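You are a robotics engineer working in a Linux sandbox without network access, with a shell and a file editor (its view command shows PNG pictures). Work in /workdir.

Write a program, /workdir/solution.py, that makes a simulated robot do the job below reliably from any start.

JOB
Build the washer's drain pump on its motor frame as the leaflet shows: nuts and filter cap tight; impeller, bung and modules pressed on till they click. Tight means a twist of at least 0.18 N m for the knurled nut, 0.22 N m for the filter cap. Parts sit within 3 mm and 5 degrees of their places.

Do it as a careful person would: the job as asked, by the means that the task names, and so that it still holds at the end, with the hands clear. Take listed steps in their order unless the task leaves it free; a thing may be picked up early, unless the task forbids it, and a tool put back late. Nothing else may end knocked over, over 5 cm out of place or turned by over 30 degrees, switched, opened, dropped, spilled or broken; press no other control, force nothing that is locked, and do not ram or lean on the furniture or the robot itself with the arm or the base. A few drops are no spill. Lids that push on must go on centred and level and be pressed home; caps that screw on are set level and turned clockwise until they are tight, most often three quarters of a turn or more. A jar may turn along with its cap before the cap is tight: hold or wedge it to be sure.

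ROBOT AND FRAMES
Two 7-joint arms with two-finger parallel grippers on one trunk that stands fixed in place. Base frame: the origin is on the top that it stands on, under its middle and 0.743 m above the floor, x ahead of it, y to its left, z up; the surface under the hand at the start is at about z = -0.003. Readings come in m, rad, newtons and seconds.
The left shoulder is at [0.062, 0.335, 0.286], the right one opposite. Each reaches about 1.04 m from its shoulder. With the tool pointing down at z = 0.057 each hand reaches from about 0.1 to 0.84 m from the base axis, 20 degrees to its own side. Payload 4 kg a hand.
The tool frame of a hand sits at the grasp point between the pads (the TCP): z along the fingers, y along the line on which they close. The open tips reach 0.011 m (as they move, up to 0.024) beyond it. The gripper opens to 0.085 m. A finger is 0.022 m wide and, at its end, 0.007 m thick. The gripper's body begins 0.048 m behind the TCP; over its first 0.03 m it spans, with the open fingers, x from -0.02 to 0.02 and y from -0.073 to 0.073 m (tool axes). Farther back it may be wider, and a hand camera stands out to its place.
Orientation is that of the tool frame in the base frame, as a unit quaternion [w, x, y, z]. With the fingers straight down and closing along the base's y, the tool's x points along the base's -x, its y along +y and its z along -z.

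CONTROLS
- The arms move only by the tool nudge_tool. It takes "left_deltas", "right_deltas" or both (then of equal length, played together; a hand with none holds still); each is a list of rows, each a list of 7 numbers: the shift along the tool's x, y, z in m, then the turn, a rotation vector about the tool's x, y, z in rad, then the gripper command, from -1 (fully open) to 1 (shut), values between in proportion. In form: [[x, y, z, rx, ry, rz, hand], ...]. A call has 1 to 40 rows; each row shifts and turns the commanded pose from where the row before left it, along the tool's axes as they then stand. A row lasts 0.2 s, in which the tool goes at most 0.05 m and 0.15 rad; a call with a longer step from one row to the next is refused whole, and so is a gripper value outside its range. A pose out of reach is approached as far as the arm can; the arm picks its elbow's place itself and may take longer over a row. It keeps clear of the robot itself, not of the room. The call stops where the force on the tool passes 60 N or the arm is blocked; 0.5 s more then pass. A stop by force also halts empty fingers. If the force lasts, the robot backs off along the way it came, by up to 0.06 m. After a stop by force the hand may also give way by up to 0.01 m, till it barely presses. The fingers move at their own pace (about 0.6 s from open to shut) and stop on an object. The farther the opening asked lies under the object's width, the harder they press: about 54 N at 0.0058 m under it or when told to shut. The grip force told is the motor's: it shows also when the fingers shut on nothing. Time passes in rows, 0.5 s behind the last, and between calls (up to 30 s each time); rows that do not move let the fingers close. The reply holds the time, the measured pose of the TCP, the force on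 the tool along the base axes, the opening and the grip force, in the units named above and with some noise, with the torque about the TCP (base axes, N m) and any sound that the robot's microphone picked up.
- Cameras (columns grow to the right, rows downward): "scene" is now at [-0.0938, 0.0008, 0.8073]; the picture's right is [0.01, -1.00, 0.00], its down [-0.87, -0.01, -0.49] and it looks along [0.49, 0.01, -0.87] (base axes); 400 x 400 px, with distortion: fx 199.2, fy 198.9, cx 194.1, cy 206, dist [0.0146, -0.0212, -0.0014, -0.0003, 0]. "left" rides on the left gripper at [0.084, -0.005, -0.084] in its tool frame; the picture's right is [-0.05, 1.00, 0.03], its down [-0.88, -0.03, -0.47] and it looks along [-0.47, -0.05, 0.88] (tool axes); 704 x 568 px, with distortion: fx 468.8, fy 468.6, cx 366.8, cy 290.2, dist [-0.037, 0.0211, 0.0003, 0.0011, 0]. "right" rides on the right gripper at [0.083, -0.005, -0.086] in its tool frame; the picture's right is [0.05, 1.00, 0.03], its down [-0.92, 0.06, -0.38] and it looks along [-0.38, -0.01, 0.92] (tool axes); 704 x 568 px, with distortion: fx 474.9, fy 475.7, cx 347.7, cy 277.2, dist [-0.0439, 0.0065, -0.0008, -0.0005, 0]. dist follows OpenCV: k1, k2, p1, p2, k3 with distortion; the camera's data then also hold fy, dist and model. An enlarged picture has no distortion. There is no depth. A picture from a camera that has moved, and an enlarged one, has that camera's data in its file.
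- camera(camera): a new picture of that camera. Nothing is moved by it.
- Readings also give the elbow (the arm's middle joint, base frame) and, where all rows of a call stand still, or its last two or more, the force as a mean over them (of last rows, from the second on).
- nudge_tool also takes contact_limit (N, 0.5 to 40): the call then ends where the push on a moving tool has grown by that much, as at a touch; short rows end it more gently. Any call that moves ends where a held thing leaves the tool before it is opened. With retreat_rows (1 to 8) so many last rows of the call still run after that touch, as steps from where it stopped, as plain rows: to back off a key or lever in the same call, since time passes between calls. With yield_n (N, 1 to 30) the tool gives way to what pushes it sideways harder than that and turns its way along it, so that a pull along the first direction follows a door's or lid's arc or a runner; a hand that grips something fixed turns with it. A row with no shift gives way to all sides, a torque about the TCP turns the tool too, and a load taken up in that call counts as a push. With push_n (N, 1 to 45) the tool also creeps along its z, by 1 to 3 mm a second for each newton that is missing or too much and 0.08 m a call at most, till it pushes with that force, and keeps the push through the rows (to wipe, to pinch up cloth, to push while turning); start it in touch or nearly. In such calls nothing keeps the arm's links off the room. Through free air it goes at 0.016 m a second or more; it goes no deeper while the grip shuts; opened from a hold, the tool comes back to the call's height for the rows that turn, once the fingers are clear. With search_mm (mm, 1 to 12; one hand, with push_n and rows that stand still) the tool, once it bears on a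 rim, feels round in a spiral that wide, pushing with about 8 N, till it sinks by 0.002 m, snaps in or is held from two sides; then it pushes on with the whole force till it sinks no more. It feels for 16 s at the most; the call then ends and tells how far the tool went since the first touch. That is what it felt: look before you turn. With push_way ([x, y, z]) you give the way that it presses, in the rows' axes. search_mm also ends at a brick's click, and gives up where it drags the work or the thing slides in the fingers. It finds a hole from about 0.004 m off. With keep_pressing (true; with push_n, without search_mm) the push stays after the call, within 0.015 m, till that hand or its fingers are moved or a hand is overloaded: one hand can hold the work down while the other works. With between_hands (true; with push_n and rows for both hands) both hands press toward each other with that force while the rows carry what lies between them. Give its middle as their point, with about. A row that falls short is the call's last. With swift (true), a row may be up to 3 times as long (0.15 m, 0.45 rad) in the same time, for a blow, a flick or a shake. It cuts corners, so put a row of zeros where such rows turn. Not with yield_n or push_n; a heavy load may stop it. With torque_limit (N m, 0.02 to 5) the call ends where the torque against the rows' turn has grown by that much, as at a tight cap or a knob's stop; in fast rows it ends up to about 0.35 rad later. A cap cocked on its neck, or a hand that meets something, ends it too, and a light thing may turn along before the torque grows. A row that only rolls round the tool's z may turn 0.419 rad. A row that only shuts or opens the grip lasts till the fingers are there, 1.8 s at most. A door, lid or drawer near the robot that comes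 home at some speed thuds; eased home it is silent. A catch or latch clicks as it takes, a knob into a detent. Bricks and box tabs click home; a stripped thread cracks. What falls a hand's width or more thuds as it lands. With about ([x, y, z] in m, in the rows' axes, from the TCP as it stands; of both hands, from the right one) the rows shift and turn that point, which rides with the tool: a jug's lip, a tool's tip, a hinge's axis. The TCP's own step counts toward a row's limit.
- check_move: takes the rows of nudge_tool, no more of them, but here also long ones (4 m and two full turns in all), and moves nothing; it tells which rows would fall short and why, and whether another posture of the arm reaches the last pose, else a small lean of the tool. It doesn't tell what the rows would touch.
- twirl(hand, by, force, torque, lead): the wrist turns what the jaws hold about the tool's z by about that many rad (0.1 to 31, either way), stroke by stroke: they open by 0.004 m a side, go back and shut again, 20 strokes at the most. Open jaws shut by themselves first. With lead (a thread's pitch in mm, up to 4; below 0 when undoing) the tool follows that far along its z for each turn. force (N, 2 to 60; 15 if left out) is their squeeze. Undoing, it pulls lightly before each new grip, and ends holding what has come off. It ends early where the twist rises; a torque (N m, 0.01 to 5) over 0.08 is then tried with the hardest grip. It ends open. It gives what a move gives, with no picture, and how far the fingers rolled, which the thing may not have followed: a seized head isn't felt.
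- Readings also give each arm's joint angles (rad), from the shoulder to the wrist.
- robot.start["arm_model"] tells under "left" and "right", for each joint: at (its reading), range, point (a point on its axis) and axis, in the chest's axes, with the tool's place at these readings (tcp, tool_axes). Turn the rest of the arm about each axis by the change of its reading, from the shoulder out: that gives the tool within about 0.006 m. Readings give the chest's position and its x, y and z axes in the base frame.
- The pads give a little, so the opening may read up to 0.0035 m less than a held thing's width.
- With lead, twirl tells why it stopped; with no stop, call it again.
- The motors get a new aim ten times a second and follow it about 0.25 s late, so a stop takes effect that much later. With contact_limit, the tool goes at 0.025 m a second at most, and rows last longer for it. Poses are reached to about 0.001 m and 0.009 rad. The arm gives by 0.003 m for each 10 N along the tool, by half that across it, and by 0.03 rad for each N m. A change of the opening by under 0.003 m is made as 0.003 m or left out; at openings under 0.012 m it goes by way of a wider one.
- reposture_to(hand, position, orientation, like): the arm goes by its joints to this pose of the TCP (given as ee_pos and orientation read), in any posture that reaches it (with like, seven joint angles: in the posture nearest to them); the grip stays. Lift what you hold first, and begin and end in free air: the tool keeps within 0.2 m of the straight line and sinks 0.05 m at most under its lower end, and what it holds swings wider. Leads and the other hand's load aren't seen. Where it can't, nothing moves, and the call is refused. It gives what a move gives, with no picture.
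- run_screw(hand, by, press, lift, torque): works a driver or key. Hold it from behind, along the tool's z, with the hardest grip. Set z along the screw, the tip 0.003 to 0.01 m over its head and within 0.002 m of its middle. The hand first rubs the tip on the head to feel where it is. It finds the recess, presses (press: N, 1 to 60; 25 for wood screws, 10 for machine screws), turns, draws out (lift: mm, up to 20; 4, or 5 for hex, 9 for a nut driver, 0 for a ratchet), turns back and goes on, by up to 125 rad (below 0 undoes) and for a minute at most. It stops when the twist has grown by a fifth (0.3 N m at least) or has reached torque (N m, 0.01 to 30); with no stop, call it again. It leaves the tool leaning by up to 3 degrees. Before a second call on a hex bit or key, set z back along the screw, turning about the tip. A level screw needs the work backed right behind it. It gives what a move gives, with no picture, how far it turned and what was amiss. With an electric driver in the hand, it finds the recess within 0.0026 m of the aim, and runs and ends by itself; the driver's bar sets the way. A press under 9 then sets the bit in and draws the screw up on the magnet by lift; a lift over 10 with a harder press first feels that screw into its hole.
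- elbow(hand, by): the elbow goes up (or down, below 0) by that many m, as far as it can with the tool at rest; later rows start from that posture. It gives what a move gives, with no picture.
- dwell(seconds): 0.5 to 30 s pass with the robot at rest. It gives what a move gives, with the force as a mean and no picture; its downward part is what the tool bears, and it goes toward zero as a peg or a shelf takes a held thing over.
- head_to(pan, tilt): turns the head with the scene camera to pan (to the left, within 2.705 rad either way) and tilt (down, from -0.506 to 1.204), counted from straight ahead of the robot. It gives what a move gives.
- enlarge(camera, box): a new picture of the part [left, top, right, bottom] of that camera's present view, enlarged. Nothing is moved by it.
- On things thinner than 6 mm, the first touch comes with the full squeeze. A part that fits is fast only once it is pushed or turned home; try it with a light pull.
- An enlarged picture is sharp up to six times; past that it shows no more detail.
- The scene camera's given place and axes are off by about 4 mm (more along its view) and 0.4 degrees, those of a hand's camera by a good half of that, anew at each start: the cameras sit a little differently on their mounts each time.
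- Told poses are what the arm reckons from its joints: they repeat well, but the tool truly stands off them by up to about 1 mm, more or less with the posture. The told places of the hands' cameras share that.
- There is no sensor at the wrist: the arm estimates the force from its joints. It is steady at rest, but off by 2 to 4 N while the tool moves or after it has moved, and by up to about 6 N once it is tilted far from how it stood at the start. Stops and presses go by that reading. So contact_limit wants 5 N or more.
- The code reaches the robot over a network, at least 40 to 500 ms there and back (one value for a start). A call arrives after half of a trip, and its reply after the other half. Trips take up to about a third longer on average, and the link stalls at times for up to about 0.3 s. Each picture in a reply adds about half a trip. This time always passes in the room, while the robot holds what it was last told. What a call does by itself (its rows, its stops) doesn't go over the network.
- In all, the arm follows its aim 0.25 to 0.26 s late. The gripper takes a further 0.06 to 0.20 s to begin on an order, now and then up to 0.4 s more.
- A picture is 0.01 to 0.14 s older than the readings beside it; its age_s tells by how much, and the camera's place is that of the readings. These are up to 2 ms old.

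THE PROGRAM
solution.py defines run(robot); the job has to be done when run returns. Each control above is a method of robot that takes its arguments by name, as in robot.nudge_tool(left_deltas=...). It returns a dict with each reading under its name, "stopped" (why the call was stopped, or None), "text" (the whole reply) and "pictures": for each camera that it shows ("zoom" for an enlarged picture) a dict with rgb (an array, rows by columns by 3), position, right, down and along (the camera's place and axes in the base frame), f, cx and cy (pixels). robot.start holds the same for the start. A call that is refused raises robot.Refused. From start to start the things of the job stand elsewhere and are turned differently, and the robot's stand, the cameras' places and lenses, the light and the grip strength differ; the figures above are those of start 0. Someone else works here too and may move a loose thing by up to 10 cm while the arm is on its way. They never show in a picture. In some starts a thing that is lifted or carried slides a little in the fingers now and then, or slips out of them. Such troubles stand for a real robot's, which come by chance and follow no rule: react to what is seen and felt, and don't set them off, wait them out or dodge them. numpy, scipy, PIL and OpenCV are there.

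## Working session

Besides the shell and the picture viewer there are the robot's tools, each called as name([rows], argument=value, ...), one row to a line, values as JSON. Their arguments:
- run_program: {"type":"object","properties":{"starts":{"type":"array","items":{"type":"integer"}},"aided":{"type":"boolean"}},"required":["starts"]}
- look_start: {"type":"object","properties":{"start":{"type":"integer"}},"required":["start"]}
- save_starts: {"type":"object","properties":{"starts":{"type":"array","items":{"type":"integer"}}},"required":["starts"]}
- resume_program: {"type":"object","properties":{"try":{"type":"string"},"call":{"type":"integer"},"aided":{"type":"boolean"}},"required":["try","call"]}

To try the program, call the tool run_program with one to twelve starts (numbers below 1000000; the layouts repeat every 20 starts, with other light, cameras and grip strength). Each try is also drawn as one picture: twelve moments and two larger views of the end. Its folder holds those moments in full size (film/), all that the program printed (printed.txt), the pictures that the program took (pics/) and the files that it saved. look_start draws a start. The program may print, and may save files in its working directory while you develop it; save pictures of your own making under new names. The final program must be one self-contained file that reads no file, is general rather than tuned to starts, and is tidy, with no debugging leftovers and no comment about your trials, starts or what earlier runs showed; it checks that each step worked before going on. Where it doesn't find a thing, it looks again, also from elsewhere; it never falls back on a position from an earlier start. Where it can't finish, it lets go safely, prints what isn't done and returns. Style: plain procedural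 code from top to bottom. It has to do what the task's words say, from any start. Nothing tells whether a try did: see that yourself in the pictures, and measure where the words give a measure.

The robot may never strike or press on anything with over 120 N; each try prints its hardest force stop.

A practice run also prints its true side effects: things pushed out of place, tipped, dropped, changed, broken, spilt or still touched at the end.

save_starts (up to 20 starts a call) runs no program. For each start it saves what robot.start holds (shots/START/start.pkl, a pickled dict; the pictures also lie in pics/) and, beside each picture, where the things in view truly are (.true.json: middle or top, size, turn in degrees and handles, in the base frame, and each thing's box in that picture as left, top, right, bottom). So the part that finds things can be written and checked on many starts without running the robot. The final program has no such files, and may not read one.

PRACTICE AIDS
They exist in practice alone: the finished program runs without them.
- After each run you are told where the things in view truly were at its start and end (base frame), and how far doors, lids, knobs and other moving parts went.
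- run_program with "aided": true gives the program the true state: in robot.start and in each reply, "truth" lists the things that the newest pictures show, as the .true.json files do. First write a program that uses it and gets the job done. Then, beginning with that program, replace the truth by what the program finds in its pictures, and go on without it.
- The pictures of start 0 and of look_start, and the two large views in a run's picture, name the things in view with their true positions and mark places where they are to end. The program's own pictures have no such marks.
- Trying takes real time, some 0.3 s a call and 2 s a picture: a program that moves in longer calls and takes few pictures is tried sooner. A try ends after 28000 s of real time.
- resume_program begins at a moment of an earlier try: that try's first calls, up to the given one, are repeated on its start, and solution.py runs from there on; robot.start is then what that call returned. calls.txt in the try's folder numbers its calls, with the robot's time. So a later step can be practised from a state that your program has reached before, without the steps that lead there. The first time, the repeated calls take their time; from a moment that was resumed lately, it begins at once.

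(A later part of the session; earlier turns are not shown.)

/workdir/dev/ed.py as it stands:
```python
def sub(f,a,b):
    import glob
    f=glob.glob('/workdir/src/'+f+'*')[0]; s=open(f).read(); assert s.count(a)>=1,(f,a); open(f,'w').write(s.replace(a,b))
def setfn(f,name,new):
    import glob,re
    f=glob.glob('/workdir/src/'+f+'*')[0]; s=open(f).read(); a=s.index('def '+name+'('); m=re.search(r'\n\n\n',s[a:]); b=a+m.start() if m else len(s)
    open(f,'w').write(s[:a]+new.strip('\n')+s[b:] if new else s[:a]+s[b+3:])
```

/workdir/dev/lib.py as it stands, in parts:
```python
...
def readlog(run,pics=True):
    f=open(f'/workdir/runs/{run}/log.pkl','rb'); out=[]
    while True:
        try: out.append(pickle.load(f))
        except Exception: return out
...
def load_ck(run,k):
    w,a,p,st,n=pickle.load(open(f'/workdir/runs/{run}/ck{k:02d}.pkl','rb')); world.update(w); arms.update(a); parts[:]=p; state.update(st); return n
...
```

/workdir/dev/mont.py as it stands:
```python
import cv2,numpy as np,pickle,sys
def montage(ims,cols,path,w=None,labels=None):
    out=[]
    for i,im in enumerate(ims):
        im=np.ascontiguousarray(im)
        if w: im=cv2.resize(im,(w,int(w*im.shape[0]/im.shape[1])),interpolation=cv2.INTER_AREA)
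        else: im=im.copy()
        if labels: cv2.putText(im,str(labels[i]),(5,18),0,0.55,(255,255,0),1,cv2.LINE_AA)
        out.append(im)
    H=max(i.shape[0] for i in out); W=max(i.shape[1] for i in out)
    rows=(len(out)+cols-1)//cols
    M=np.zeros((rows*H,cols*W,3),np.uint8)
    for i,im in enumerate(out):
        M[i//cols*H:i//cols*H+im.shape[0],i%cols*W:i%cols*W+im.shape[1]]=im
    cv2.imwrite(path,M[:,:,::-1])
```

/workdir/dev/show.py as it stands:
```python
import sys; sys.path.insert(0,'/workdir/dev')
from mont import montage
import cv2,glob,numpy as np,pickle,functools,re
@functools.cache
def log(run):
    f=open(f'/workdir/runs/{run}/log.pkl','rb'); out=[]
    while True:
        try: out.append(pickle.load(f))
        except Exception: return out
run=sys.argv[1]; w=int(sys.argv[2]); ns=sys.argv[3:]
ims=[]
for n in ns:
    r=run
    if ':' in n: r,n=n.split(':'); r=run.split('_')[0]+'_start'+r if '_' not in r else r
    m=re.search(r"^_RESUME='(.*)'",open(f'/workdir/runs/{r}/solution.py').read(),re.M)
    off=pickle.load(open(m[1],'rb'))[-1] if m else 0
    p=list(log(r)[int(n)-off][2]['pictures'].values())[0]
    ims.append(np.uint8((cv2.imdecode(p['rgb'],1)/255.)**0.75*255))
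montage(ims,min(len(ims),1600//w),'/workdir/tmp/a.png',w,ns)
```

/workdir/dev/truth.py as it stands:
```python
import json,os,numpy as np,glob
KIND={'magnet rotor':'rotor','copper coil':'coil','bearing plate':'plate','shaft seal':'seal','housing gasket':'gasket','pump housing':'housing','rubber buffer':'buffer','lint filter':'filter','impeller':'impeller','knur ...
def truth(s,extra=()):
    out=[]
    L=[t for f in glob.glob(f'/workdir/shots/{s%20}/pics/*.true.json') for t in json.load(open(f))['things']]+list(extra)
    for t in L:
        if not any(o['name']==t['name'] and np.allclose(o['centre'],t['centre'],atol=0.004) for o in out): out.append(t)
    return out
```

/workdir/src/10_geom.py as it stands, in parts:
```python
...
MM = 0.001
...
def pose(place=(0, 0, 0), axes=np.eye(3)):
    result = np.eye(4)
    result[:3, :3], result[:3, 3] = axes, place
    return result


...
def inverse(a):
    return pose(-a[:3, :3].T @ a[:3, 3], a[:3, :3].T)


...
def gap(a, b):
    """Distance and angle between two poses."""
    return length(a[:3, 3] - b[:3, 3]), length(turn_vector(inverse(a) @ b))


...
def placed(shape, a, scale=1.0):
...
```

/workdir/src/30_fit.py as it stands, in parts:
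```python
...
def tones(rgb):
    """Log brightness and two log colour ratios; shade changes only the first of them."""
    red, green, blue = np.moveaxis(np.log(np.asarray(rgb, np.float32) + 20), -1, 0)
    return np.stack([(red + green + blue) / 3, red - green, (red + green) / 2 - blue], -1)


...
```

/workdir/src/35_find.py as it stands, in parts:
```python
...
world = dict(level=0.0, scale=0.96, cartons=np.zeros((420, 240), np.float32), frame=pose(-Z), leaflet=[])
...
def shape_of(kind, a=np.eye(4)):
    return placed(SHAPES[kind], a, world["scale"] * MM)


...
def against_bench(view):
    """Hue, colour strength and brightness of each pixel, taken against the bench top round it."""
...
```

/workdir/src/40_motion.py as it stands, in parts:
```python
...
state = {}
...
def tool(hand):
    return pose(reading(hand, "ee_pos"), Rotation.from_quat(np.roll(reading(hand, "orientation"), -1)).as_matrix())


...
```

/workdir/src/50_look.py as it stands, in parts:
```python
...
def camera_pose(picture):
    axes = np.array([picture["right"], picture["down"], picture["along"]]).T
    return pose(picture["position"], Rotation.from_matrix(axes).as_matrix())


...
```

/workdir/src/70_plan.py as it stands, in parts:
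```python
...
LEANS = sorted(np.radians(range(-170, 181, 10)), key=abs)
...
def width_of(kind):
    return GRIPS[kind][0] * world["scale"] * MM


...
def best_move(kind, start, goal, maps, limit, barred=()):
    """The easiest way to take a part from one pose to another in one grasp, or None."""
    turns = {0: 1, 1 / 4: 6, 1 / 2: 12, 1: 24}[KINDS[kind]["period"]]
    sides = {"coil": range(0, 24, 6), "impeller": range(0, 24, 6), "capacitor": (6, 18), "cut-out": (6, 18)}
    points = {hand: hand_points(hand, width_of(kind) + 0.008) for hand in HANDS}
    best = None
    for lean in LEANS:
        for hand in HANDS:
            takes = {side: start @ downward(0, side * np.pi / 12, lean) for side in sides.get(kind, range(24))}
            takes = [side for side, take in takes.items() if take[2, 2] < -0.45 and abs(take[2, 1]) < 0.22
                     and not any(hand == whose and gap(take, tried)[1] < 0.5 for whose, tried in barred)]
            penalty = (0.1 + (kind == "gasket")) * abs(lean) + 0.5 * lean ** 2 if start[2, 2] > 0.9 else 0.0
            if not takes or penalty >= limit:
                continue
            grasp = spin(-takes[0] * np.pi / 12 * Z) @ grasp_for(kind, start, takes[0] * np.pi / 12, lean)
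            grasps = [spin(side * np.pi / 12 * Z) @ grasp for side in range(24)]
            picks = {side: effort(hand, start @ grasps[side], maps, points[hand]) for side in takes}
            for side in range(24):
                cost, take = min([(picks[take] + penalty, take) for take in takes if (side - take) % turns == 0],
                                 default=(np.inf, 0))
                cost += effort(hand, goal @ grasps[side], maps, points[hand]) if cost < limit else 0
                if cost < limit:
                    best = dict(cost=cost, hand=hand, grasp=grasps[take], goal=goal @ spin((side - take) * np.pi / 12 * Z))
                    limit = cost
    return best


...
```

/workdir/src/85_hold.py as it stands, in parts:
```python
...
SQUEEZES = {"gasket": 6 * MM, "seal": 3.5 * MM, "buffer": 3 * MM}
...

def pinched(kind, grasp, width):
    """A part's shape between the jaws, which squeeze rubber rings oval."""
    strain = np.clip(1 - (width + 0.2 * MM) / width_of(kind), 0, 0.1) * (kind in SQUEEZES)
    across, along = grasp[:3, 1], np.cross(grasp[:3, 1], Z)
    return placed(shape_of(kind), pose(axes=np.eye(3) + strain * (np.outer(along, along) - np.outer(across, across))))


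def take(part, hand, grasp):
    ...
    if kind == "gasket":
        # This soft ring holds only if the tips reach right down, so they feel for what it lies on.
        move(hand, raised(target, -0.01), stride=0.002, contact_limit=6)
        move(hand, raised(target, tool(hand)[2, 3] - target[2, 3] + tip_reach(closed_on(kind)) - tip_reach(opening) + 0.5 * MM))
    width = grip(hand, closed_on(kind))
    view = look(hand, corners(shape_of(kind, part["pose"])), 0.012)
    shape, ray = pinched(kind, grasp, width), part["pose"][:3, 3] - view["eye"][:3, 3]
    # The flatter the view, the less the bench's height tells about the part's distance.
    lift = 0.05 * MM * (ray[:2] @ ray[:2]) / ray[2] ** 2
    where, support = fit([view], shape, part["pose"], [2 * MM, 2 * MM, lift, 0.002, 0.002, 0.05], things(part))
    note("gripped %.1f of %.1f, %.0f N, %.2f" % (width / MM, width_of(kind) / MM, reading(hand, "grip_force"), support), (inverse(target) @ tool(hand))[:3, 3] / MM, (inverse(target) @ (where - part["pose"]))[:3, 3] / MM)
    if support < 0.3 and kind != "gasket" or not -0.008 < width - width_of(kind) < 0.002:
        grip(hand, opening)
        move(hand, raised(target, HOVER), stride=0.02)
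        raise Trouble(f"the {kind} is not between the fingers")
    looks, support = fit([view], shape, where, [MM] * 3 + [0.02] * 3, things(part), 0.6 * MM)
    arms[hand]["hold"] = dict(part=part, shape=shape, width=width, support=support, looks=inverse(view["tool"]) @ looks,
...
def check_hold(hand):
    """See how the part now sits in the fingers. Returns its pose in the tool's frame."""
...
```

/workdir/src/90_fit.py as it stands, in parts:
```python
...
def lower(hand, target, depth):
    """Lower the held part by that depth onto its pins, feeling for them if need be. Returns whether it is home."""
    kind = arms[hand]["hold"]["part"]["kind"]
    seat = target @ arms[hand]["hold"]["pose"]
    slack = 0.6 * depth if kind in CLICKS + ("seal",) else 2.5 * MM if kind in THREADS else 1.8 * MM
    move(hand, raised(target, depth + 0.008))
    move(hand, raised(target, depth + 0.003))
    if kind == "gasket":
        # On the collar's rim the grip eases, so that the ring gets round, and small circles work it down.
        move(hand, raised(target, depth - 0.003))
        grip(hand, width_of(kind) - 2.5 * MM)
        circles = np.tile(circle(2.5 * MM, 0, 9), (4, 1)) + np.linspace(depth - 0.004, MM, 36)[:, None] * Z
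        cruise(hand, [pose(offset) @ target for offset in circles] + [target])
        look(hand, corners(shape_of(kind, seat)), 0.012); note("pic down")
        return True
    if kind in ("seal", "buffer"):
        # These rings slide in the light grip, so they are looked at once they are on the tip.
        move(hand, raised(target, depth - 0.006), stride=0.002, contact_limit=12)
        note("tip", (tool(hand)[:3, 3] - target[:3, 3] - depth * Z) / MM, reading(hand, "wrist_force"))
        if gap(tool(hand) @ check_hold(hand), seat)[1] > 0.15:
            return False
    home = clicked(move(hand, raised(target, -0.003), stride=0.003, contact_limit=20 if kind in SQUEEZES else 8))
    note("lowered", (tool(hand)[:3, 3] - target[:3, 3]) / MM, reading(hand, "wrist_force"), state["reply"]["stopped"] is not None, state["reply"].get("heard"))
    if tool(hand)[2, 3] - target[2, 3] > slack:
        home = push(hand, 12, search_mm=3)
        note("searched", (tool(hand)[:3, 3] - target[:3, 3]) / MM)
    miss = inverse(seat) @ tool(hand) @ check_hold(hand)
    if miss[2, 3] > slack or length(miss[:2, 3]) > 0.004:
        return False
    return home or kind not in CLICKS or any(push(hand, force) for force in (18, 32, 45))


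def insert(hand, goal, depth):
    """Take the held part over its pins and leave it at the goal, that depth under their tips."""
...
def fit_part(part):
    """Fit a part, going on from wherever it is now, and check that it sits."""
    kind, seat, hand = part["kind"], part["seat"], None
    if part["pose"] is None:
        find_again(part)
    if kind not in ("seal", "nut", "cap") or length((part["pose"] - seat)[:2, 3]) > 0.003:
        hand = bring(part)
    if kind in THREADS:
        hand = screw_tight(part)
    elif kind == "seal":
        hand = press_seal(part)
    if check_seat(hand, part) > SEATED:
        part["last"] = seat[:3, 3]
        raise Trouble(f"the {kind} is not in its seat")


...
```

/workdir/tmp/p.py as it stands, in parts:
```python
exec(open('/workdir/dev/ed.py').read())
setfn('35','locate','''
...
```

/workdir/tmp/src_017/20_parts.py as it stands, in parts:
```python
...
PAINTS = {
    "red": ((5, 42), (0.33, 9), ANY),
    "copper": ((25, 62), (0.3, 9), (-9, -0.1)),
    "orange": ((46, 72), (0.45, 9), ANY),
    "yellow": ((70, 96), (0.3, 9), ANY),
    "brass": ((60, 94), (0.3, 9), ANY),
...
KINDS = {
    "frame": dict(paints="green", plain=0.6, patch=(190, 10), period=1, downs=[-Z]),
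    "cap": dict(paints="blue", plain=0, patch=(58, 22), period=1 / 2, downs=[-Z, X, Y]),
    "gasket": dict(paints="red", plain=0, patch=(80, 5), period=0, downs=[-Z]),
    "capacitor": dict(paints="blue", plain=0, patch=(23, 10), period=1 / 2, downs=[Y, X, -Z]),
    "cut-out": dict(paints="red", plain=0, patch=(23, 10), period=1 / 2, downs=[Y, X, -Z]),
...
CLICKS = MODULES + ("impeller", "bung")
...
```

```bash
cd /workdir && cat > tmp/ed1.py <<'E'
import sys; sys.path.insert(0,'/workdir/dev')
from ed import *
setfn('85','pinched','''
def pinched(kind, grasp, width):
    """A part's shape between the jaws, which squeeze rubber rings oval."""
    strain = np.clip(0.75 * (1 - width / width_of(kind)), 0, 0.05) * (kind in SQUEEZES)
    across, along = grasp[:3, 1], np.cross(grasp[:3, 1], Z)
    return placed(shape_of(kind), pose(axes=np.eye(3) + strain * (0.4 * np.outer(along, along) - np.outer(across, across))))
''')
sub('85','lift = 0.05 * MM','lift = 0.15 * MM')
sub('70','''            penalty = (0.1 + (kind == "gasket")) * abs(lean) + 0.5 * lean ** 2 if start[2, 2] > 0.9 else 0.0
''','''            penalty = (0.1 + delicate) * abs(lean) + 0.5 * lean ** 2 if start[2, 2] > 0.9 else 0.0
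''')
sub('70','''    best = None
    for lean in LEANS:''','''    delicate, best = kind in SQUEEZES and goal[2, 3] > world["level"] + 0.03, None
    for lean in LEANS:''')
sub('90','''        if gap(tool(hand) @ check_hold(hand), seat)[1] > 0.15:
            return False
''','''        miss = inverse(seat) @ tool(hand) @ check_hold(hand)
        if miss[2, 2] < np.cos(0.12) or miss[2, 3] > depth - 0.003:
            return False
''')
sub('90','''    if tool(hand)[2, 3] - target[2, 3] > slack:
        home = push''','''    if kind == "seal":
        # It grips the shaft by now and would take the rotor along if it were drawn back.
        return True
    if tool(hand)[2, 3] - target[2, 3] > slack:
        home = push''')
sub('90','''kind in CLICKS + ("seal",) else''','''kind in CLICKS else''')
E
python tmp/ed1.py; ./mk 99 021_start0/ck05.pkl; python -c "
import pickle;print(pickle.load(open('runs/021_start0/ck05.pkl','rb'))[-1])"; head -3 runs/021_start0/calls.txt; sed -n '255,259p' runs/021_start0/calls.txt | cut -c1-100; wc -l runs/021_start0/calls.txt
```

```text
257
1 0.3 s check_move
2 3.8 s nudge_tool
3 4.8 s nudge_tool
255 384.8 s nudge_tool
256 385.0 s enlarge
257 385.4 s enlarge
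258 386.3 s check_move
259 392.4 s nudge_tool
337 runs/021_start0/calls.txt
```

resume_program(try="021_start0", call=257)

```text
start 0: the program ran to its end; ended at 1559 s after 533 calls; force stops 0; side effects: none; picture: runs/022_start0/film.png
truly, at the start (base frame, m): magnet rotor middle [0.548, 0.143, 0.029], turned -99.0 degrees; copper coil middle [0.515, -0.181, 0.011], turned 139.0 degrees; copper coil middle [0.634, -0.453, 0.011], turned 159.0 degrees; bearing plate middle [0.255, 0.31, 0.008], turned -103.0 degrees; shaft seal middle [0.437, -0.479, 0.003], turned -131.0 degrees; housing gasket middle [0.351, 0.165, 0.001]; pump housing middle [0.342, -0.029, 0.028], turned -139.0 degrees; rubber buffer middle [0.442, 0.163, 0.002], turned 29.0 degrees; lint filter middle [0.35, -0.299, 0.019], turned 68.0 degrees; impeller middle [0.353, -0.165, 0.004], turned 74.0 degrees; knurled nut middle [0.204, 0.179, 0.005], turned -17.0 degrees; knurled nut middle [0.548, -0.154, 0.005], turned 23.0 degrees; filter cap middle [0.433, -0.202, 0.018], turned -67.0 degrees; drain bung middle [0.376, 0.076, 0.006], turned 44.0 degrees; cut-out module middle [0.434, -0.27, 0.005], turned -12.0 degrees; capacitor module middle [0.352, -0.216, 0.005], turned 132.0 degrees
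truly, at the end (base frame, m): bearing plate middle [0.485, -0.043, 0.063], turned -89.0 degrees; pump housing middle [0.485, -0.044, 0.099], turned -89.0 degrees; knurled nut middle [0.484, 0.022, 0.09], turned -179.0 degrees; knurled nut middle [0.485, -0.108, 0.09], turned -40.0 degrees; filter cap middle [0.485, -0.044, 0.138], turned 3.0 degrees; drain bung middle [0.376, 0.076, 0.006], turned 44.0 degrees; cut-out module middle [0.429, -0.005, 0.03], turned 92.0 degrees; capacitor module middle [0.431, -0.083, 0.03], turned 91.0 degrees; drive belt pack middle [0.372, -0.59, 0.026], turned -90.0 degrees; drain hose pack middle [0.357, 0.5, 0.026], turned -87.0 degrees; wall bracket pack middle [0.351, 0.91, 0.072], turned -172.0 degrees
not done: cut-out
```

```bash
cd /workdir && ./res 022_start0 266 | grep -v -E 'frame|kept'
```

```text
[257] == plan seal right 0.22 lean -30 halfway
[263] sight seal right 0.92 [-0.33 0.08 0.01] [-0.03 -0.01 -0.29]
[267] gripped 20.5 of 21.8, 12 N, 0.97 [-0.07 -0.15 0.64] [-0.28 -0.04 -0.09]
[272] !!!! TROUBLE stopped in row 4 (right hand): the held thing left the tool; the commanded pose is now the measured one
[273] slip 0.41 [0.5 0.24 -7.2] [0.22 18.61 0.3]
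[275] !!!! TROUBLE the seal slipped out of the fingers
[281] found seal [0.42 -0.42 -0.] 0.8555991345445018
[281] == plan seal right 0.00 lean -0 
[285] sight seal right 0.98 [-0.39 -0.33 0.] [-0. 0.01 1.49]
[289] gripped 20.5 of 21.8, 14 N, 0.96 [-0.33 0.22 0.26] [0.04 0.04 0.04]
[300] tip [0.54 0.32 -4.97] [0.4 -1.1 4.4]
[302] lowered [0.74 0.72 3.47] [-1.3 -1.9 12.] False None
[302] end [0.74 0.72 3.47]
[310] pressed [0.92 0.46 12.47] [2.1 -0.4 0.6] None
[311] push 45 {} [-8.4 -6.9 45.5] []
[311] pushed [3.02 2.36 7.37]
[315] pic seat seal 0.71 [0.39 -0.04 2.88]
[319] pic seat seal 0.70 [0.87 0.01 8.71]
[323] pic seat seal 0.60 [0.93 0.24 5.19]
[327] pic seat seal 0.83 [-0.08 0.4 6.69]
[327] !!!! TROUBLE the seal is not in its seat
[332] pressed [0.68 -0.1 0.21] [-3.4 -4. 14.4] None
[336] pic seat seal 0.84 [0.1 0.53 0.78]
[336] == plan impeller right 0.00 lean -0 
[340] sight impeller right 0.97 [0. 0.6 -0.] [0.01 -0.01 0.07]
[344] gripped 30.4 of 30.7, 48 N, 0.87 [-0.14 -0.31 -0.12] [0.26 -0.3 0.01]
[355] lowered [0.49 0.61 1.2] [1.5 -1.5 8.6] False None
[357] push 18 {} [-1.4 -2.7 19.2] []
[358] push 32 {} [-6.9 -4.5 31.4] ['heard: snap']
[358] end [1.59 0.71 -0.8]
[363] pic seat impeller 0.88 [0.11 -0.19 0.22]
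[363] == plan housing left 0.00 lean 0 
[368] sight housing left 0.61 [-0.3 0.35 0.01] [-0.03 0.07 0.29]
[372] gripped 49.6 of 51.4, 53 N, 0.61 [-0.93 -0.51 1.46] [0.07 -0.5 -0.05]
[383] lowered [-0.01 -0.07 -0.24] [-0.7 1.4 0.6] True None
[384] end [-0.01 -0.07 -0.24]
[388] pic seat housing 0.72 [-0.1 -0.83 -1.06]
[388] == plan buffer left 0.00 lean 0 
[392] sight buffer left 0.98 [-0.09 1.28 0.01] [0.01 0.01 -1.19]
[396] gripped 16.4 of 17.8, 11 N, 0.96 [0.19 -0.18 0.25] [-0.14 0.07 0.03]
[407] tip [0.19 0.18 -1.38] [-2.7 2. 5.7]
[410] slip 0.88 [-0.21 -0.03 -0.21] [0.02 -2.32 0.06]
[414] tip [0.32 -0.24 -1.43] [-1.3 1.8 6.]
[415] slip 0.88 [-0.23 0. -0.22] [0.04 -2.53 0.01]
[421] tip [0.37 -0. -0.72] [-3.3 3.2 6.6]
[423] !!!! TROUBLE the buffer does not go on
[433] == plan buffer left 0.00 lean -0 
[438] sight buffer left 0.98 [-0.48 -0.31 0.01] [0.01 0.01 -0.45]
[442] gripped 16.4 of 17.8, 12 N, 0.93 [-0.07 0.1 0.65] [-0.22 0.15 0.02]
[453] tip [0.27 0.28 -1.51] [-1.8 3.6 6.3]
[456] slip 0.84 [-0.24 -0.04 -0.2] [0.04 -2.52 0.07]
[460] tip [0.38 0.05 -6.19] [-0.2 3. -0.3]
[461] slip 0.88 [-0.18 0.04 -0.22] [0.04 -2.05 -0.03]
[462] lowered [-0.02 0.25 -0.25] [-0.1 3.2 4.] False None
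[463] slip 0.74 [-0.07 -0.03 -0.25] [-0. -0.85 0.]
[463] end [-0.02 0.25 -0.25]
[468] pic seat buffer 0.69 [-0.27 -0.34 -0.51]
[468] == plan buffer left 0.24 lean 10 
[473] sight buffer left 0.98 [-1.02 0.01 0.01] [0. 0. 0.43]
[477] gripped 16.4 of 17.8, 11 N, 0.95 [-0.17 -0.79 0.09] [-0.31 -1.02 -0.05]
[488] tip [0.64 -0.46 -2.38] [-0.3 3.6 5.6]
[489] slip 0.96 [-0.38 -0.06 -0.52] [0.13 -3.09 0.14]
[495] tip [-0.01 -0.38 -1.7] [-2. 3.3 5.5]
[502] tip [0.33 0.19 -5.46] [-0.3 1.4 1.2]
[504] lowered [-0.27 -0.01 0.28] [-2.8 4.6 4.8] False None
[505] slip 0.81 [0.66 0.07 -0.88] [-0.03 3.09 -0.04]
[505] end [-0.27 -0.01 0.28]
[510] pic seat buffer 0.95 [-0.56 -0.44 0.04]
[510] == plan nut right 0.00 lean 0 
[516] sight nut right 0.96 [0.69 0.46 -0.] [0. 0.01 1.28]
[520] gripped 25.7 of 25.7, 45 N, 0.90 [0.19 -0.4 0.06] [-0.27 -0.2 -0.]
[531] lowered [-0.38 -0.14 0.03] [0.8 -0.7 2.8] True None
[532] end [-0.38 -0.14 0.03]
[541] twirl [-0.33 0.29 -2.45] ['fingers rolled: 16.232', 'strokes: 6']
[542] twirl [0.57 0.29 -4.55] ['fingers rolled: 12.566', 'strokes: 5']
[543] twirl [-0.73 0.59 -5.35] ['fingers rolled: 4.712', 'strokes: 4', 'stopped: the twist at the wrist rose to the torque asked for']
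[547] pic seat nut 0.98 [-0.34 -0.28 -0.11]
[547] == plan nut right 0.00 lean -0 
[551] sight nut right 0.95 [-1.67 0.59 0.] [-0.02 0. -0.99]
[555] gripped 25.7 of 25.7, 47 N, 0.90 [0.48 0.45 0.58] [-0.27 0.42 0.]
[566] lowered [-0.41 0.22 7.21] [1.6 0.4 1.7] True None
[567] push 12 {'search_mm': 3} [0. 1.1 3.3] ['the right tool went since the first touch: [-0.0005, -0.0005, -0.0002]', 'stopped in row 8 (ri
[567] searched [-1.31 -0.58 -0.59]
[568] slip 0.91 [-0.46 0. -0.3] [0.07 -2.13 -0.02]
[568] end [-1.31 -0.58 -0.59]
[578] twirl [0.04 0.04 -2.09] ['fingers rolled: 16.057', 'strokes: 6']
[579] twirl [-0.36 0.44 -4.39] ['fingers rolled: 12.566', 'strokes: 5']
[580] twirl [-0.06 0.14 -4.79] ['fingers rolled: 5.149', 'strokes: 4', 'stopped: the twist at the wrist rose to the torque asked for']
[584] pic seat nut 0.96 [-0.39 -0.46 0.58]
[584] == plan filter right 0.04 lean -10 
[587] sight filter right 0.78 [-0.02 0.23 -0.] [0.03 0.08 1.33]
[591] gripped 36.9 of 37.2, 53 N, 0.72 [0.05 -0.11 -0.09] [-0.04 -0.06 0.02]
[593] slip 0.02 [-0.42 0.06 -0.01] [0. -0.53 0.]
[595] !!!! TROUBLE the filter slipped out of the fingers
[601] found filter [0.36 -0.31 -0.] 0.8531091032379328
[601] == plan filter right 0.03 lean -0 
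[604] sight filter right 0.80 [0.81 0.01 -0.03] [-0.04 -0.03 -3.34]
[608] gripped 36.3 of 37.2, 53 N, 0.71 [0.16 -0.07 0.43] [-0.03 0. 0.02]
[619] lowered [-0.1 0.14 0.63] [-0.4 -0.7 8.8] False None
[620] end [-0.1 0.14 0.63]
[625] pic seat filter 0.67 [-0.09 0.31 0.21]
[625] == plan cap right 0.00 lean 0 
[629] sight cap right 0.78 [-0.03 -0.13 0.03] [-0.1 0.09 -2.54]
[633] gripped 58.0 of 58.4, 47 N, 0.71 [-0.01 -0.16 0.23] [-0.12 0. -0.08]
[644] lowered [0.1 -0.98 0.17] [-0.2 -0.3 3.3] True None
[645] end [0.1 -0.98 0.17]
[654] twirl [0.34 -1.06 -6.1] ['fingers rolled: 10.821', 'strokes: 6', 'stopped: the twist at the wrist rose to the torque asked for']
[658] pic seat cap 0.27 [-0.78 -1.7 -3.24]
[662] pic seat cap 0.77 [0.61 -0.17 -3.68]
[665] sight capacitor right 0.96 [-0.85 -0.15 -0.01] [0.01 -0.01 -0.03]
[666] pic slot 0.060759544
[669] sight capacitor right 0.75 [0.94 0.72 -0.] [0. 0. 0.19]
[670] pic slot 0.33583975
[670] == plan capacitor left 0.40 lean 40 
[676] sight capacitor left 0.97 [-0.18 -1.27 0.01] [-0. 0. 0.1]
[680] gripped 21.7 of 21.8, 48 N, 0.96 [-0.54 -0.41 -0.69] [0.2 -0.95 0.17]
[691] lowered [0.32 -0.76 5.8] [0.8 1. -4.] True None
[693] push 18 {} [-9.7 2.9 17.3] ['the left forearm leant on something, up to 19 N']
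[694] push 32 {} [-8.8 5.1 31.5] ['the left forearm leant on something, up to 21 N', 'heard: snap']
[694] end [0.22 -0.56 -0.5]
[699] pic seat capacitor 0.95 [-0.02 0.17 -0.26]
[705] sight cut-out right 0.66 [0.45 0.11 -0.01] [0.01 -0.01 -0.62]
[706] pic slot 0.54430914
[709] sight cut-out right 0.50 [0.51 0.72 -0.] [-0. -0. 0.02]
[710] pic slot 0.018722534
[710] == plan cut-out right 0.00 lean -0 halfway
[714] sight cut-out right 0.64 [-0.16 -0.5 -0.01] [-0. -0. -0.05]
[718] gripped 22.0 of 21.8, 47 N, 0.95 [-0.07 0.7 0.16] [-0.29 0.68 0.01]
[729] == plan cut-out left 0.26 lean 40 
[736] sight cut-out left 0.67 [0.97 -0.14 -0.01] [0. 0. 1.03]
[740] gripped 21.7 of 21.8, 48 N, 0.95 [-0.17 -0.09 0.12] [0.21 -0.57 0.18]
[751] lowered [-0.21 -0.44 5.96] [0.8 0.2 -1.6] True None
[752] push 12 {'search_mm': 3} [-0.4 1.1 4.1] ['the left tool went since the first touch: [-0.001, -0.0019, -0.0021]']
[752] searched [-1.51 -2.44 3.36]
[754] push 18 {} [-5.3 4.6 19.1] []
[755] push 32 {} [-9.4 6.7 32.2] ['heard: snap']
[755] end [-1.51 -1.84 -0.74]
[760] pic seat cut-out 0.31 [-0.02 -0.41 -2.23]
[768] pic seat cut-out 0.41 [-0.75 -0.56 -4.96]
[774] pic seat cut-out 0.27 [-0.85 -0.1 0.78]
[779] pic seat cut-out 0.40 [0.07 -0.69 1.66]
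[779] !!!! TROUBLE the cut-out is not in its seat
[788] askew 0.8092845093038927 [[-1. -0.01 0.06]
[788] !!!! TROUBLE neither hand gets at the cut-out
[788] !!!! TROUBLE neither hand gets at the cut-out
[788] !!!! TROUBLE neither hand gets at the cut-out
[788] !!!! TROUBLE neither hand gets at the cut-out
ok
```

```bash
cd /workdir && ls runs/022_start0/film; grep -n -i 'leant' runs/*/notes.txt | cut -c1-160; python - <<'E'
exec(open('dev/lib.py').read())
for run_ in sorted(glob.glob('runs/0[12]*')):
    if not os.path.exists(run_+'/log.pkl'): continue
    L=readlog(run_[5:])
    for i,(n,k,r) in enumerate(L):
        if isinstance(r,dict) and 'leant' in r.get('text',''): print(run_,i,[l for l in r['text'].split('\n') if 'leant' in l], r['time_s'], r['left_ee_pos'],r['left_elbow'],r['left_joint angles'],r['right_ee_pos'],r['right_elbow'])
E
python dev/show.py 022_start0 330 301 306 315 319 327 336 407 593 658 662 699 706 736 760 768 779 && echo ok
```

```text
00_339s.png
01_381s.png
02_447s.png
03_498s.png
04_583s.png
05_647s.png
06_758s.png
07_896s.png
08_1112s.png
09_1234s.png
10_1453s.png
11_1559s.png
runs/017_start4/notes.txt:318:[836 1828s] push 12 {'search_mm': 3} [-2.  -0.2  5.1] ['the right tool went since the first touch: [-0.004, 0.0013, -0.0003]', 'th
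runs/022_start0/notes.txt:213:[693 1372s] push 18 {} [-9.7  2.9 17.3] ['the left forearm leant on something, up to 19 N']
runs/022_start0/notes.txt:214:[694 1375s] push 32 {} [-8.8  5.1 31.5] ['the left forearm leant on something, up to 21 N', 'heard: snap']
runs/017_start4 643 ['the right forearm leant on something, up to 8 N'] 1412.9 [0.2606, 0.5903, 0.3497] [0.119, 0.4372, 0.689] [-1.025, 0.291, 0.089, 1.454, -0.201, 1.761, 2.683] [0.3949, 0.059, 0.0432] [-0.0168, 0.028, 0.494]
runs/017_start4 836 ['the right forearm leant on something, up to 6 N'] 1827.8 [0.2609, 0.5897, 0.35] [0.1248, 0.4309, 0.6889] [-0.951, 0.286, 0.187, 1.461, -0.22, 1.761, 2.709] [0.3998, 0.137, 0.051] [-0.0059, 0.0388, 0.4779]
runs/022_start0 436 ['the left forearm leant on something, up to 19 N'] 1372.4 [0.4111, -0.0837, 0.0483] [-0.018, -0.03, 0.489] [1.803, 1.056, 0.764, 1.927, 0.965, 0.271, 0.768] [0.2602, -0.5892, 0.3502] [0.181, -0.4081, 0.6809]
runs/022_start0 437 ['the left forearm leant on something, up to 21 N'] 1374.7 [0.4111, -0.084, 0.0442] [-0.0173, -0.0329, 0.4841] [1.799, 1.068, 0.747, 1.922, 1.012, 0.286, 0.714] [0.2602, -0.5892, 0.3503] [0.181, -0.4081, 0.6809]Traceback (most recent call last):
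  File "/workdir/dev/show.py", line 17, in <module>
    p=list(log(r)[int(n)-off][2]['pictures'].values())[0]
      ~~~~~~~~~~~~~~~~~~~~~~~~~~~~~~~~~~~~~~~~~~~~~~~~^^^
IndexError: list index out of range
```

View /workdir/runs/022_start0/film.png

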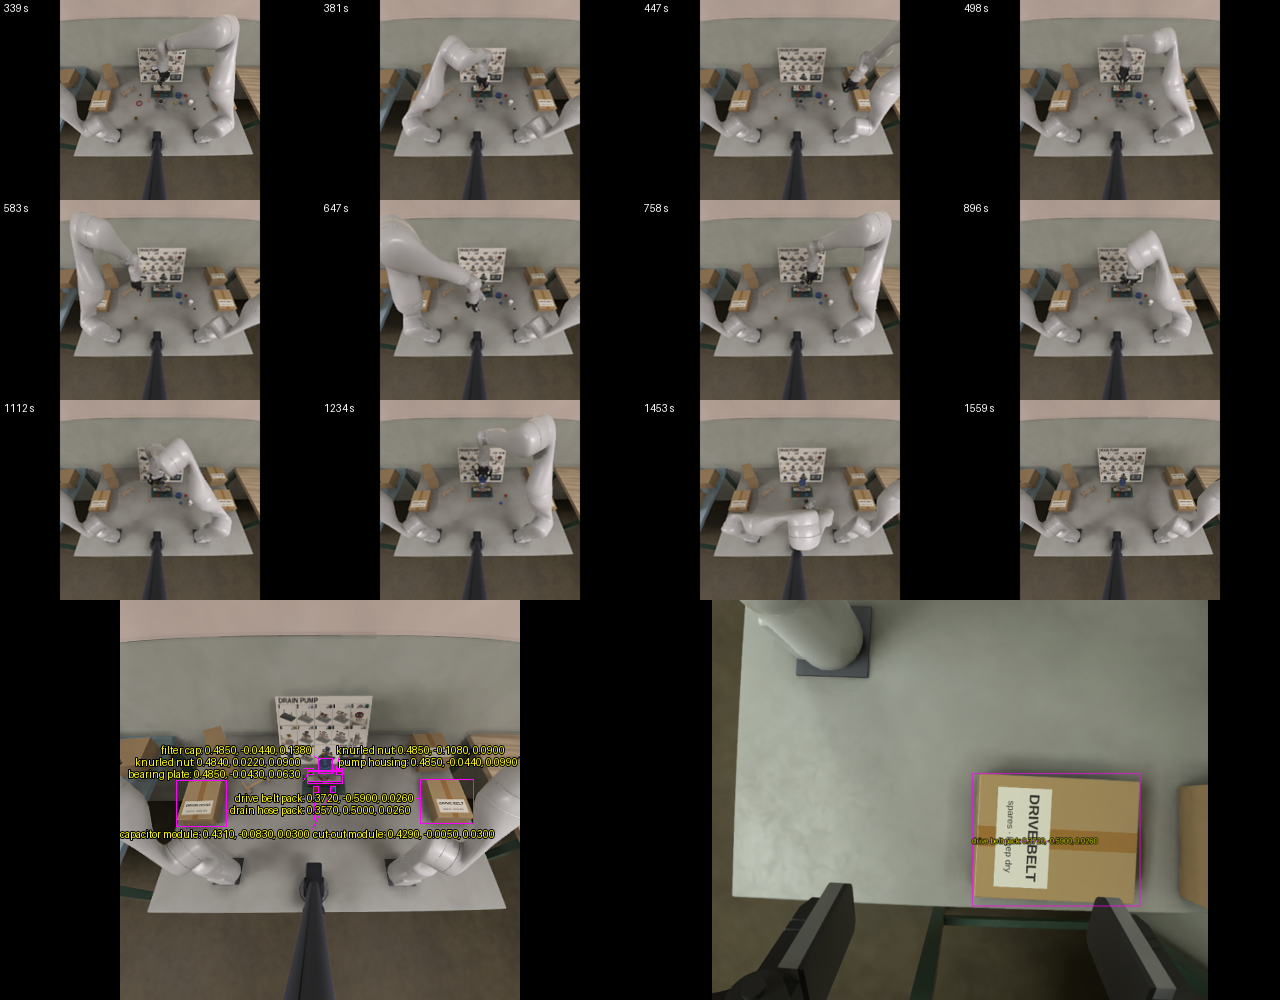

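```bash
cd /workdir && python dev/show.py 022_start0 320 273 301 315 319 327 336 408 593 658 662 699 706 736 760 779 && echo ok;  python - <<'E'
exec(open('dev/lib.py').read())
run_='022_start0'; off=load_ck(run_,5)
L=readlog(run_)
for n in list(range(302,314))+list(range(328,334)):
    name,k,r=L[n-off]
    if name=='nudge_tool':
        state['reply']=r; h=[a for a in k if 'deltas' in a][0][:-7]; t=inverse(world['frame'])@tool(h)
        print(n,h,{a:b for a,b in k.items() if 'deltas' not in a and a!='push_way'},len(k[h+'_deltas']),t[:3,3]/MM,t[:3,2],r[h+'_wrist_force'],r[h+'_grip_width'],r['stopped'])
E
```

```text
ok
302 right {'contact_limit': 20} 5 [ -1.425   0.254 105.453] [-0.002  0.001 -1.   ] [-1.3, -1.9, 12.0] 0.0217 None
303 right {} 2 [ -1.428   0.054 105.353] [-0.002 -0.001 -1.   ] [1.1, -0.7, 1.2] 0.0217 None
304 right {} 1 [ -1.428   0.054 105.253] [-0.002 -0.001 -1.   ] [0.9, -0.7, 0.8] 0.0295 None
305 right {} 9 [ -1.42    0.554 165.353] [-0.002  0.001 -1.   ] [0.8, -0.6, -0.2] 0.0295 None
307 right {} 5 [  0.557  -0.879 141.153] [-0.208  0.38  -0.901] [1.8, -0.7, 2.0] 0.0437 None
309 right {} 4 [ -0.446  -1.062 131.053] [-0.215  0.378 -0.9  ] [2.2, -1.7, 2.4] 0.0136 None
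310 right {'contact_limit': 25} 14 [ -1.431  -0.146 113.753] [-0.211  0.387 -0.897] [2.1, -0.4, 0.6] 0.0136 stopped in row 13 (right hand): the force on the tool changed by as much as was asked; the commanded pose now lies on the row's line, as far along as the tool got
311 right {'push_n': 45} 8 [ -3.297   1.984 108.653] [-0.221  0.4   -0.89 ] [-8.4, -6.9, 45.5] 0.0143 None
312 right {} 8 [  1.818  -3.299 117.453] [-0.198  0.368 -0.909] [1.9, 0.0, -0.3] 0.0124 None
313 right {} 2 [ -1.642  -0.843 161.653] [-0.208  0.377 -0.903] [0.7, -1.0, 0.2] 0.0601 None
329 right {} 6 [  0.691   1.22  141.653] [-0.124 -0.423 -0.898] [-1.6, -0.7, -2.2] 0.044 None
331 right {} 4 [ -0.933  -0.254 131.553] [-0.122 -0.421 -0.899] [0.7, 0.4, -1.1] 0.0127 None
332 right {'contact_limit': 25} 14 [ -0.92    0.546 101.253] [-0.124 -0.423 -0.898] [-3.4, -4.0, 14.4] 0.0133 None
333 right {} 8 [ -1.128   0.049 126.853] [-0.122 -0.421 -0.899] [0.1, 0.0, -3.3] 0.0127 None
```

View /workdir/tmp/a.png

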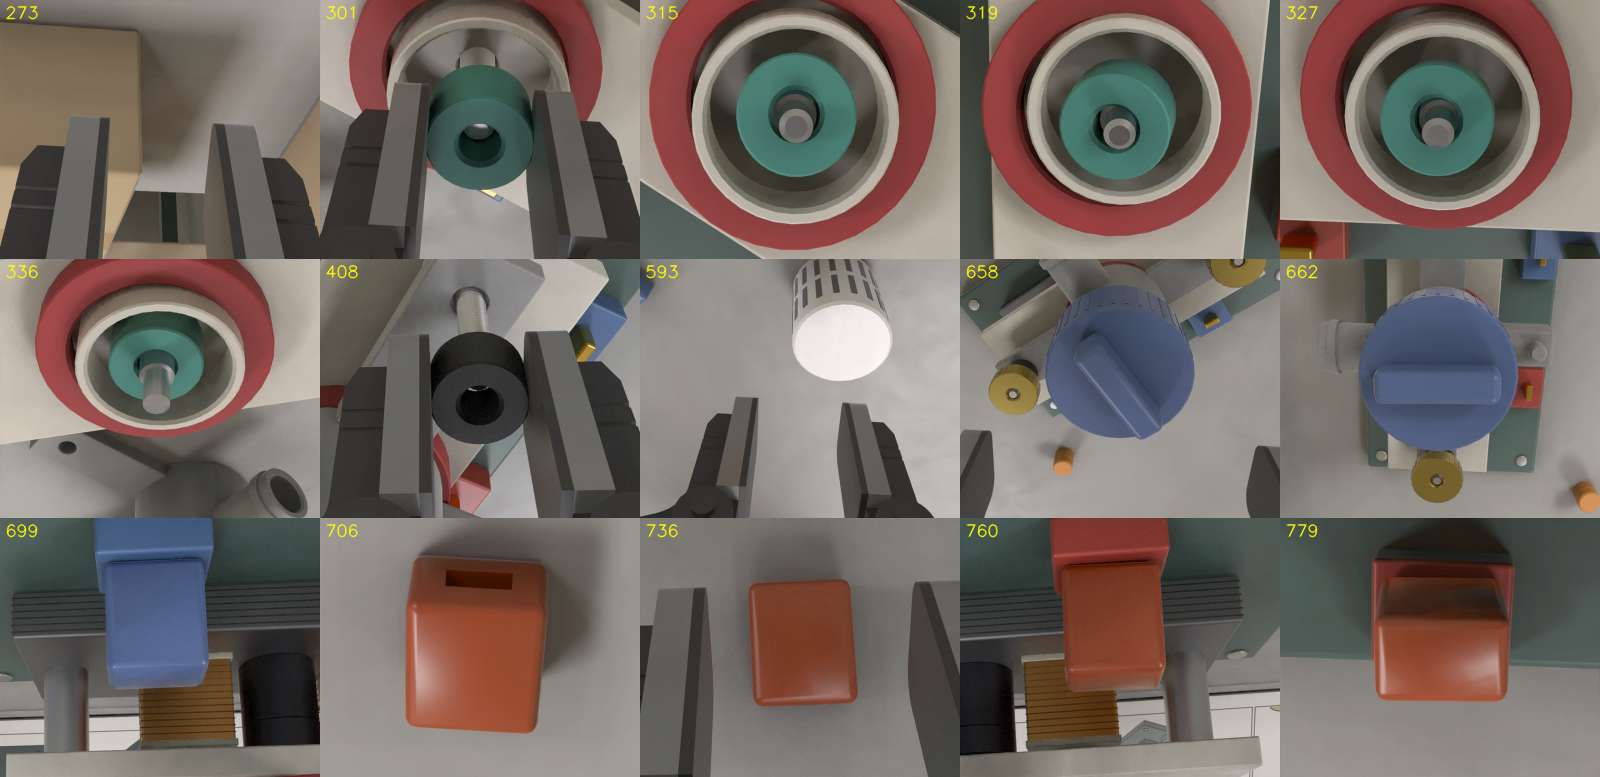

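```bash
cd /workdir && cat dev/truth.py; ls runs/011_start21 runs/008_start1 | head -30; ls shots | tr '\n' ' '; ls shots/1 shots/1/pics; head -c 600 shots/1/pics/*left*.true.json
```

```text
import json,os,numpy as np,glob
KIND={'magnet rotor':'rotor','copper coil':'coil','bearing plate':'plate','shaft seal':'seal','housing gasket':'gasket','pump housing':'housing','rubber buffer':'buffer','lint filter':'filter','impeller':'impeller','knurled nut':'nut','filter cap':'cap','drain bung':'bung','cut-out module':'cut-out','capacitor module':'capacitor'}
def truth(s,extra=()):
    out=[]
    L=[t for f in glob.glob(f'/workdir/shots/{s%20}/pics/*.true.json') for t in json.load(open(f))['things']]+list(extra)
    for t in L:
        if not any(o['name']==t['name'] and np.allclose(o['centre'],t['centre'],atol=0.004) for o in out): out.append(t)
    return out
runs/008_start1:
calls.txt
film
film.png
pics
printed.txt
shots.pkl
solution.py

runs/011_start21:
calls.txt
film
film.png
pics
printed.txt
shots.pkl
solution.py
0 1 10 11 12 13 14 15 16 17 18 19 2 20 21 22 23 24 25 26 27 28 29 3 30 31 32 33 34 35 36 37 38 39 4 5 6 7 8 9 shots/1:
pics
start.pkl

shots/1/pics:
000_left.json
000_left.png
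000_left.true.json
000_right.json
000_right.png
000_right.true.json
000_scene.json
000_scene.png
000_scene.true.json
{"time_s": 0.0, "things": [{"name": "magnet rotor", "centre": [0.215, -0.096, 0.022], "size": [0.022, 0.022, 0.06], "yaw": -88.0, "tilt": 0, "foot_top_z": [-0.008, 0.052], "box": [75, 42, 124, 72]}, {"name": "copper coil", "centre": [0.717, -0.303, 0.005], "size": [0.025, 0.025, 0.026], "yaw": 85.0, "tilt": 0, "foot_top_z": [-0.008, 0.018], "box": [40, 462, 75, 491]}, {"name": "copper coil", "centre": [0.409, 0.209, 0.005], "size": [0.025, 0.025, 0.026], "yaw": 84.0, "tilt": 0, "foot_top_z": [-0.008, 0.018], "box": [415, 219, 447, 250]}, {"name": "bearing plate", "centre": [0.426, 0.344, 0.014
```

```bash
cd /workdir && cat > dev/t16.py <<'E'
exec(open('dev/lib.py').read())
import collections
res=collections.defaultdict(dict)
for d in sorted(glob.glob('shots/*')):
    s=int(d[6:]); st=pickle.load(open(d+'/start.pkl','rb'))
    for cam in ('left','right'):
        if cam not in st['pictures']: continue
        p=st['pictures'][cam]; T=json.load(open(f'{d}/pics/000_{cam}.true.json'))['things']
        v=dict(rgb=p['rgb'],tones=cv2.GaussianBlur(tones(p['rgb']),(0,0),0.8),f=p['f'],centre=np.array([p['cx'],p['cy']]),eye=camera_pose(p),fingers=[])
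        c=against_bench(v)
        for t in T:
            k=KIND.get(t['name'])
            if k not in ('cut-out','capacitor','cap','gasket','seal','bung','impeller','nut') or 'box' not in t: continue
            l,u,r,b=t['box']; px=c[max(u,0):b,max(l,0):r].reshape(-1,3)
            if len(px)<100: continue
            px=px[px[:,1]>0.7*np.percentile(px[:,1],90)]
            m=np.median(px,0)
            if m[1]>0.2: res[k][s]=m
for k,v in res.items():
    a=np.array(list(v.values())); print(k,len(a),PAINTS[KINDS[k]['paints']][:2],'hue',np.sort(a[:,0]).round().astype(int),'chroma',a[:,1].min().round(2),np.median(a[:,1]).round(2))
E
python dev/t16.py
```

```text
Traceback (most recent call last):
  File "/workdir/dev/t16.py", line 8, in <module>
    p=st['pictures'][cam]; T=json.load(open(f'{d}/pics/000_{cam}.true.json'))['things']
                                       ~~~~^^^^^^^^^^^^^^^^^^^^^^^^^^^^^^^^^
FileNotFoundError: [Errno 2] No such file or directory: 'shots/4/pics/000_left.true.json'
```

```bash
cd /workdir && sed -i "s/if cam not in st\['pictures'\]: continue/if not os.path.exists(f'{d}\/pics\/000_{cam}.true.json'): continue/" dev/t16.py && python dev/t16.py
```

```text
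gasket 22 ((5, 42), (0.33, 9)) hue [13 15 17 18 19 20 24 26 27 29 29 31 31 37 38 38 40 41 41 45 47 47] chroma 0.29 0.91
impeller 34 ((70, 96), (0.3, 9)) hue [70 72 75 75 76 76 76 76 76 78 78 78 79 79 80 80 80 81 81 82 82 83 83 83 83 84 84 84 85 85 85 85 86 86] chroma 0.65 0.91
nut 36 ((60, 94), (0.3, 9)) hue [65 67 67 68 69 70 70 71 72 73 73 74 75 75 75 76 76 76 77 77 77 77 77 78 78 78 78 79 79 80 80 80 80 81 82 84] chroma 0.6 1.0
cap 35 ((226, 262), (0.25, 9)) hue [233 233 235 235 236 237 237 238 238 238 239 240 240 241 242 242 243 243 243 243 243 243 243 244 245 245 245 245 246 247 247 248 249 249 250] chroma 0.44 0.56
bung 31 ((46, 72), (0.45, 9)) hue [44 49 51 55 55 56 56 57 57 58 59 61 62 62 64 64 65 65 65 66 66 66 66 67 67 68 68 70 70 71 76] chroma 0.57 0.94
cut-out 33 ((5, 42), (0.33, 9)) hue [ 12  17  19  21  21  21  22  24  25  25  26  27  28  29  30  33  34  35  35  35  37  38  38  39  40  41  42  42  44  46  48  50 209] chroma 0.42 1.0
capacitor 20 ((226, 262), (0.25, 9)) hue [231 234 237 237 238 238 238 238 239 239 239 239 241 242 243 244 244 244 248 248] chroma 0.46 0.55
seal 32 ((188, 222), (0.28, 9)) hue [ 62 196 199 201 201 202 203 203 203 203 204 204 204 205 206 207 207 207 207 207 208 209 209 209 210 210 210 211 211 213 214 215] chroma 0.38 0.63
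```

```bash
cd /workdir && ls -t dev | tr '\n' ' '; grep -l shots.pkl dev/*.py; cat $(grep -l 'find_parts\|search(' dev/t*.py | head -3) | head -80
```

```text
t16.py t14.py t15.py t13.py t12.py t11.py t10.py lib.py t9.py holds.py e9.py n.sh ed.py e8.py show.py wrap.py t8.py t6.py t7.py e7.py t5.py t2.py t3.py e6.py t4.py t1.py col0.py dims2.py e5.py hand.py cal.py e4.py truth.py dims.py tri.py e3.py base0.py mont.py e2.py e1.py dev/cal.py
dev/col0.py
dev/dims.py
dev/dims2.py
dev/e4.py
dev/e5.py
dev/e6.py
dev/hand.py
dev/t1.py
dev/t2.py
dev/t3.py
dev/t5.py
dev/t6.py
dev/t7.py
dev/tri.py
exec(open('dev/lib.py').read())
jobs=[]
for run_ in sorted(glob.glob('runs/017_*'))+['runs/021_start0']:
    run_=run_[5:]; off=227 if '021' in run_ else 0
    L=readlog(run_); ck=None
    for ln in open(f'runs/{run_}/notes.txt'):
        m=re.match(r'\[(\d+) \d+s\] (.*)',ln)
        if not m: continue
        n=int(m[1])-off; t=m[2]
        if t.startswith('CHECKPOINT'):
            ck=int(t.split()[1]); load_ck(run_,ck); first=True
        if t.startswith('== plan'): lean=re.search(r'lean (-?\d+)',t)[1]
        if t.startswith('sight'): ns=n
        if t.startswith('gripped') and first:
            first=False; p=parts[ck]; kind=p['kind']
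            if p['pose'] is None or kind not in SQUEEZES: continue
            v=view_at(L,ns); p['pose'],s=locate(v,kind,[p['pose']],0.008,things(p))
            v=view_at(L,n); width=float(reading(v['hand'],'grip_width'))
            shape,ray=pinched(kind,inverse(p['pose'])@v['tool'],width),p['pose'][:3,3]-v['eye'][:3,3]
            lift=0.05*MM*(ray[:2]@ray[:2])/ray[2]**2
            A=turn(yaw_of(v['tool']@spin(np.pi/2*Z))*Z)
            out=[]
            g=inverse(p['pose'])@v['tool']; across,along=g[:3,1],np.cross(g[:3,1],Z); st=1-width/width_of(kind)
            for ka,kb in ((0,0),(0.5,0.25),(0.5,0.5),(0.75,0.25),(0.75,0.5),(1,0.25),(1,0.5)):
                sh=placed(shape_of(kind),pose(axes=np.eye(3)+st*(kb*np.outer(along,along)-ka*np.outer(across,across))))
                w,s=fit([v],sh,p['pose'],[2*MM,2*MM,3*lift,0.002,0.002,0.05],things(p)); out.append('%.2f %4.1f |'%(s,((w-p['pose'])[:3,3]@A/MM)[1]))
            print(run_[-6:],kind[:4],'%3s'%lean,'%.3f'%(width/width_of(kind)),*out)
exec(open('dev/lib.py').read())
import collections
res=collections.defaultdict(list)
for run_ in sorted(glob.glob('runs/017_*')):
    run_=run_[5:]
    L=readlog(run_); ck=None
    for ln in open(f'runs/{run_}/notes.txt'):
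        m=re.match(r'\[(\d+) \d+s\] (.*)',ln)
        if not m: continue
        n=int(m[1]); t=m[2]
        if t.startswith('CHECKPOINT'):
            ck=int(t.split()[1]); load_ck(run_,ck); first=True
        if t.startswith('== plan'): lean=re.search(r'lean (-?\d+)',t)[1]
        if t.startswith('gripped') and first:
            first=False; p=parts[ck]; kind=p['kind']
            if p['pose'] is None: continue
            v=view_at(L,n)
            w,s=locate(v,kind,[p['pose']],0.006,things(p))
            w,s=fit([v],shape_of(kind),w,[2*MM,2*MM,0.03*MM,0.002,0.002,0.05],things(p))
            w2,s2=fit([v],shape_of(kind),w,[5*MM,5*MM,5*MM,0.002,0.002,0.05],things(p),1*MM)
            w3,s3=fit([v],shape_of(kind),w,[2*MM,2*MM,0.3*MM,0.002,0.002,0.05],things(p),1*MM)
            res[kind].append('%s:%.1f/%.1f'%(lean,(w2-w)[2,3]/MM,(w3-w)[2,3]/MM))
for k,v in res.items(): print(k,' '.join(v))
exec(open('/workdir/dev/lib.py').read())
for s in (1,2,3,4,8,10,11,14,15,16):
    L,T=pickle.load(open(f'runs/008_start{s}/shots.pkl','rb')); L=L[1:]
    for v in L: v['tones']=cv2.GaussianBlur(tones(v['rgb']),(0,0),0.8)
    world.update(scale=0.96,level=0.0)
    t=time.time()
    r=search(L,'frame',[-Z],[],1)
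    print(s,[(np.round(a[:3,3],3).tolist(),round(np.degrees(yaw_of(a))),round(float(b),2)) for a,b in r],round(time.time()-t,1))
```

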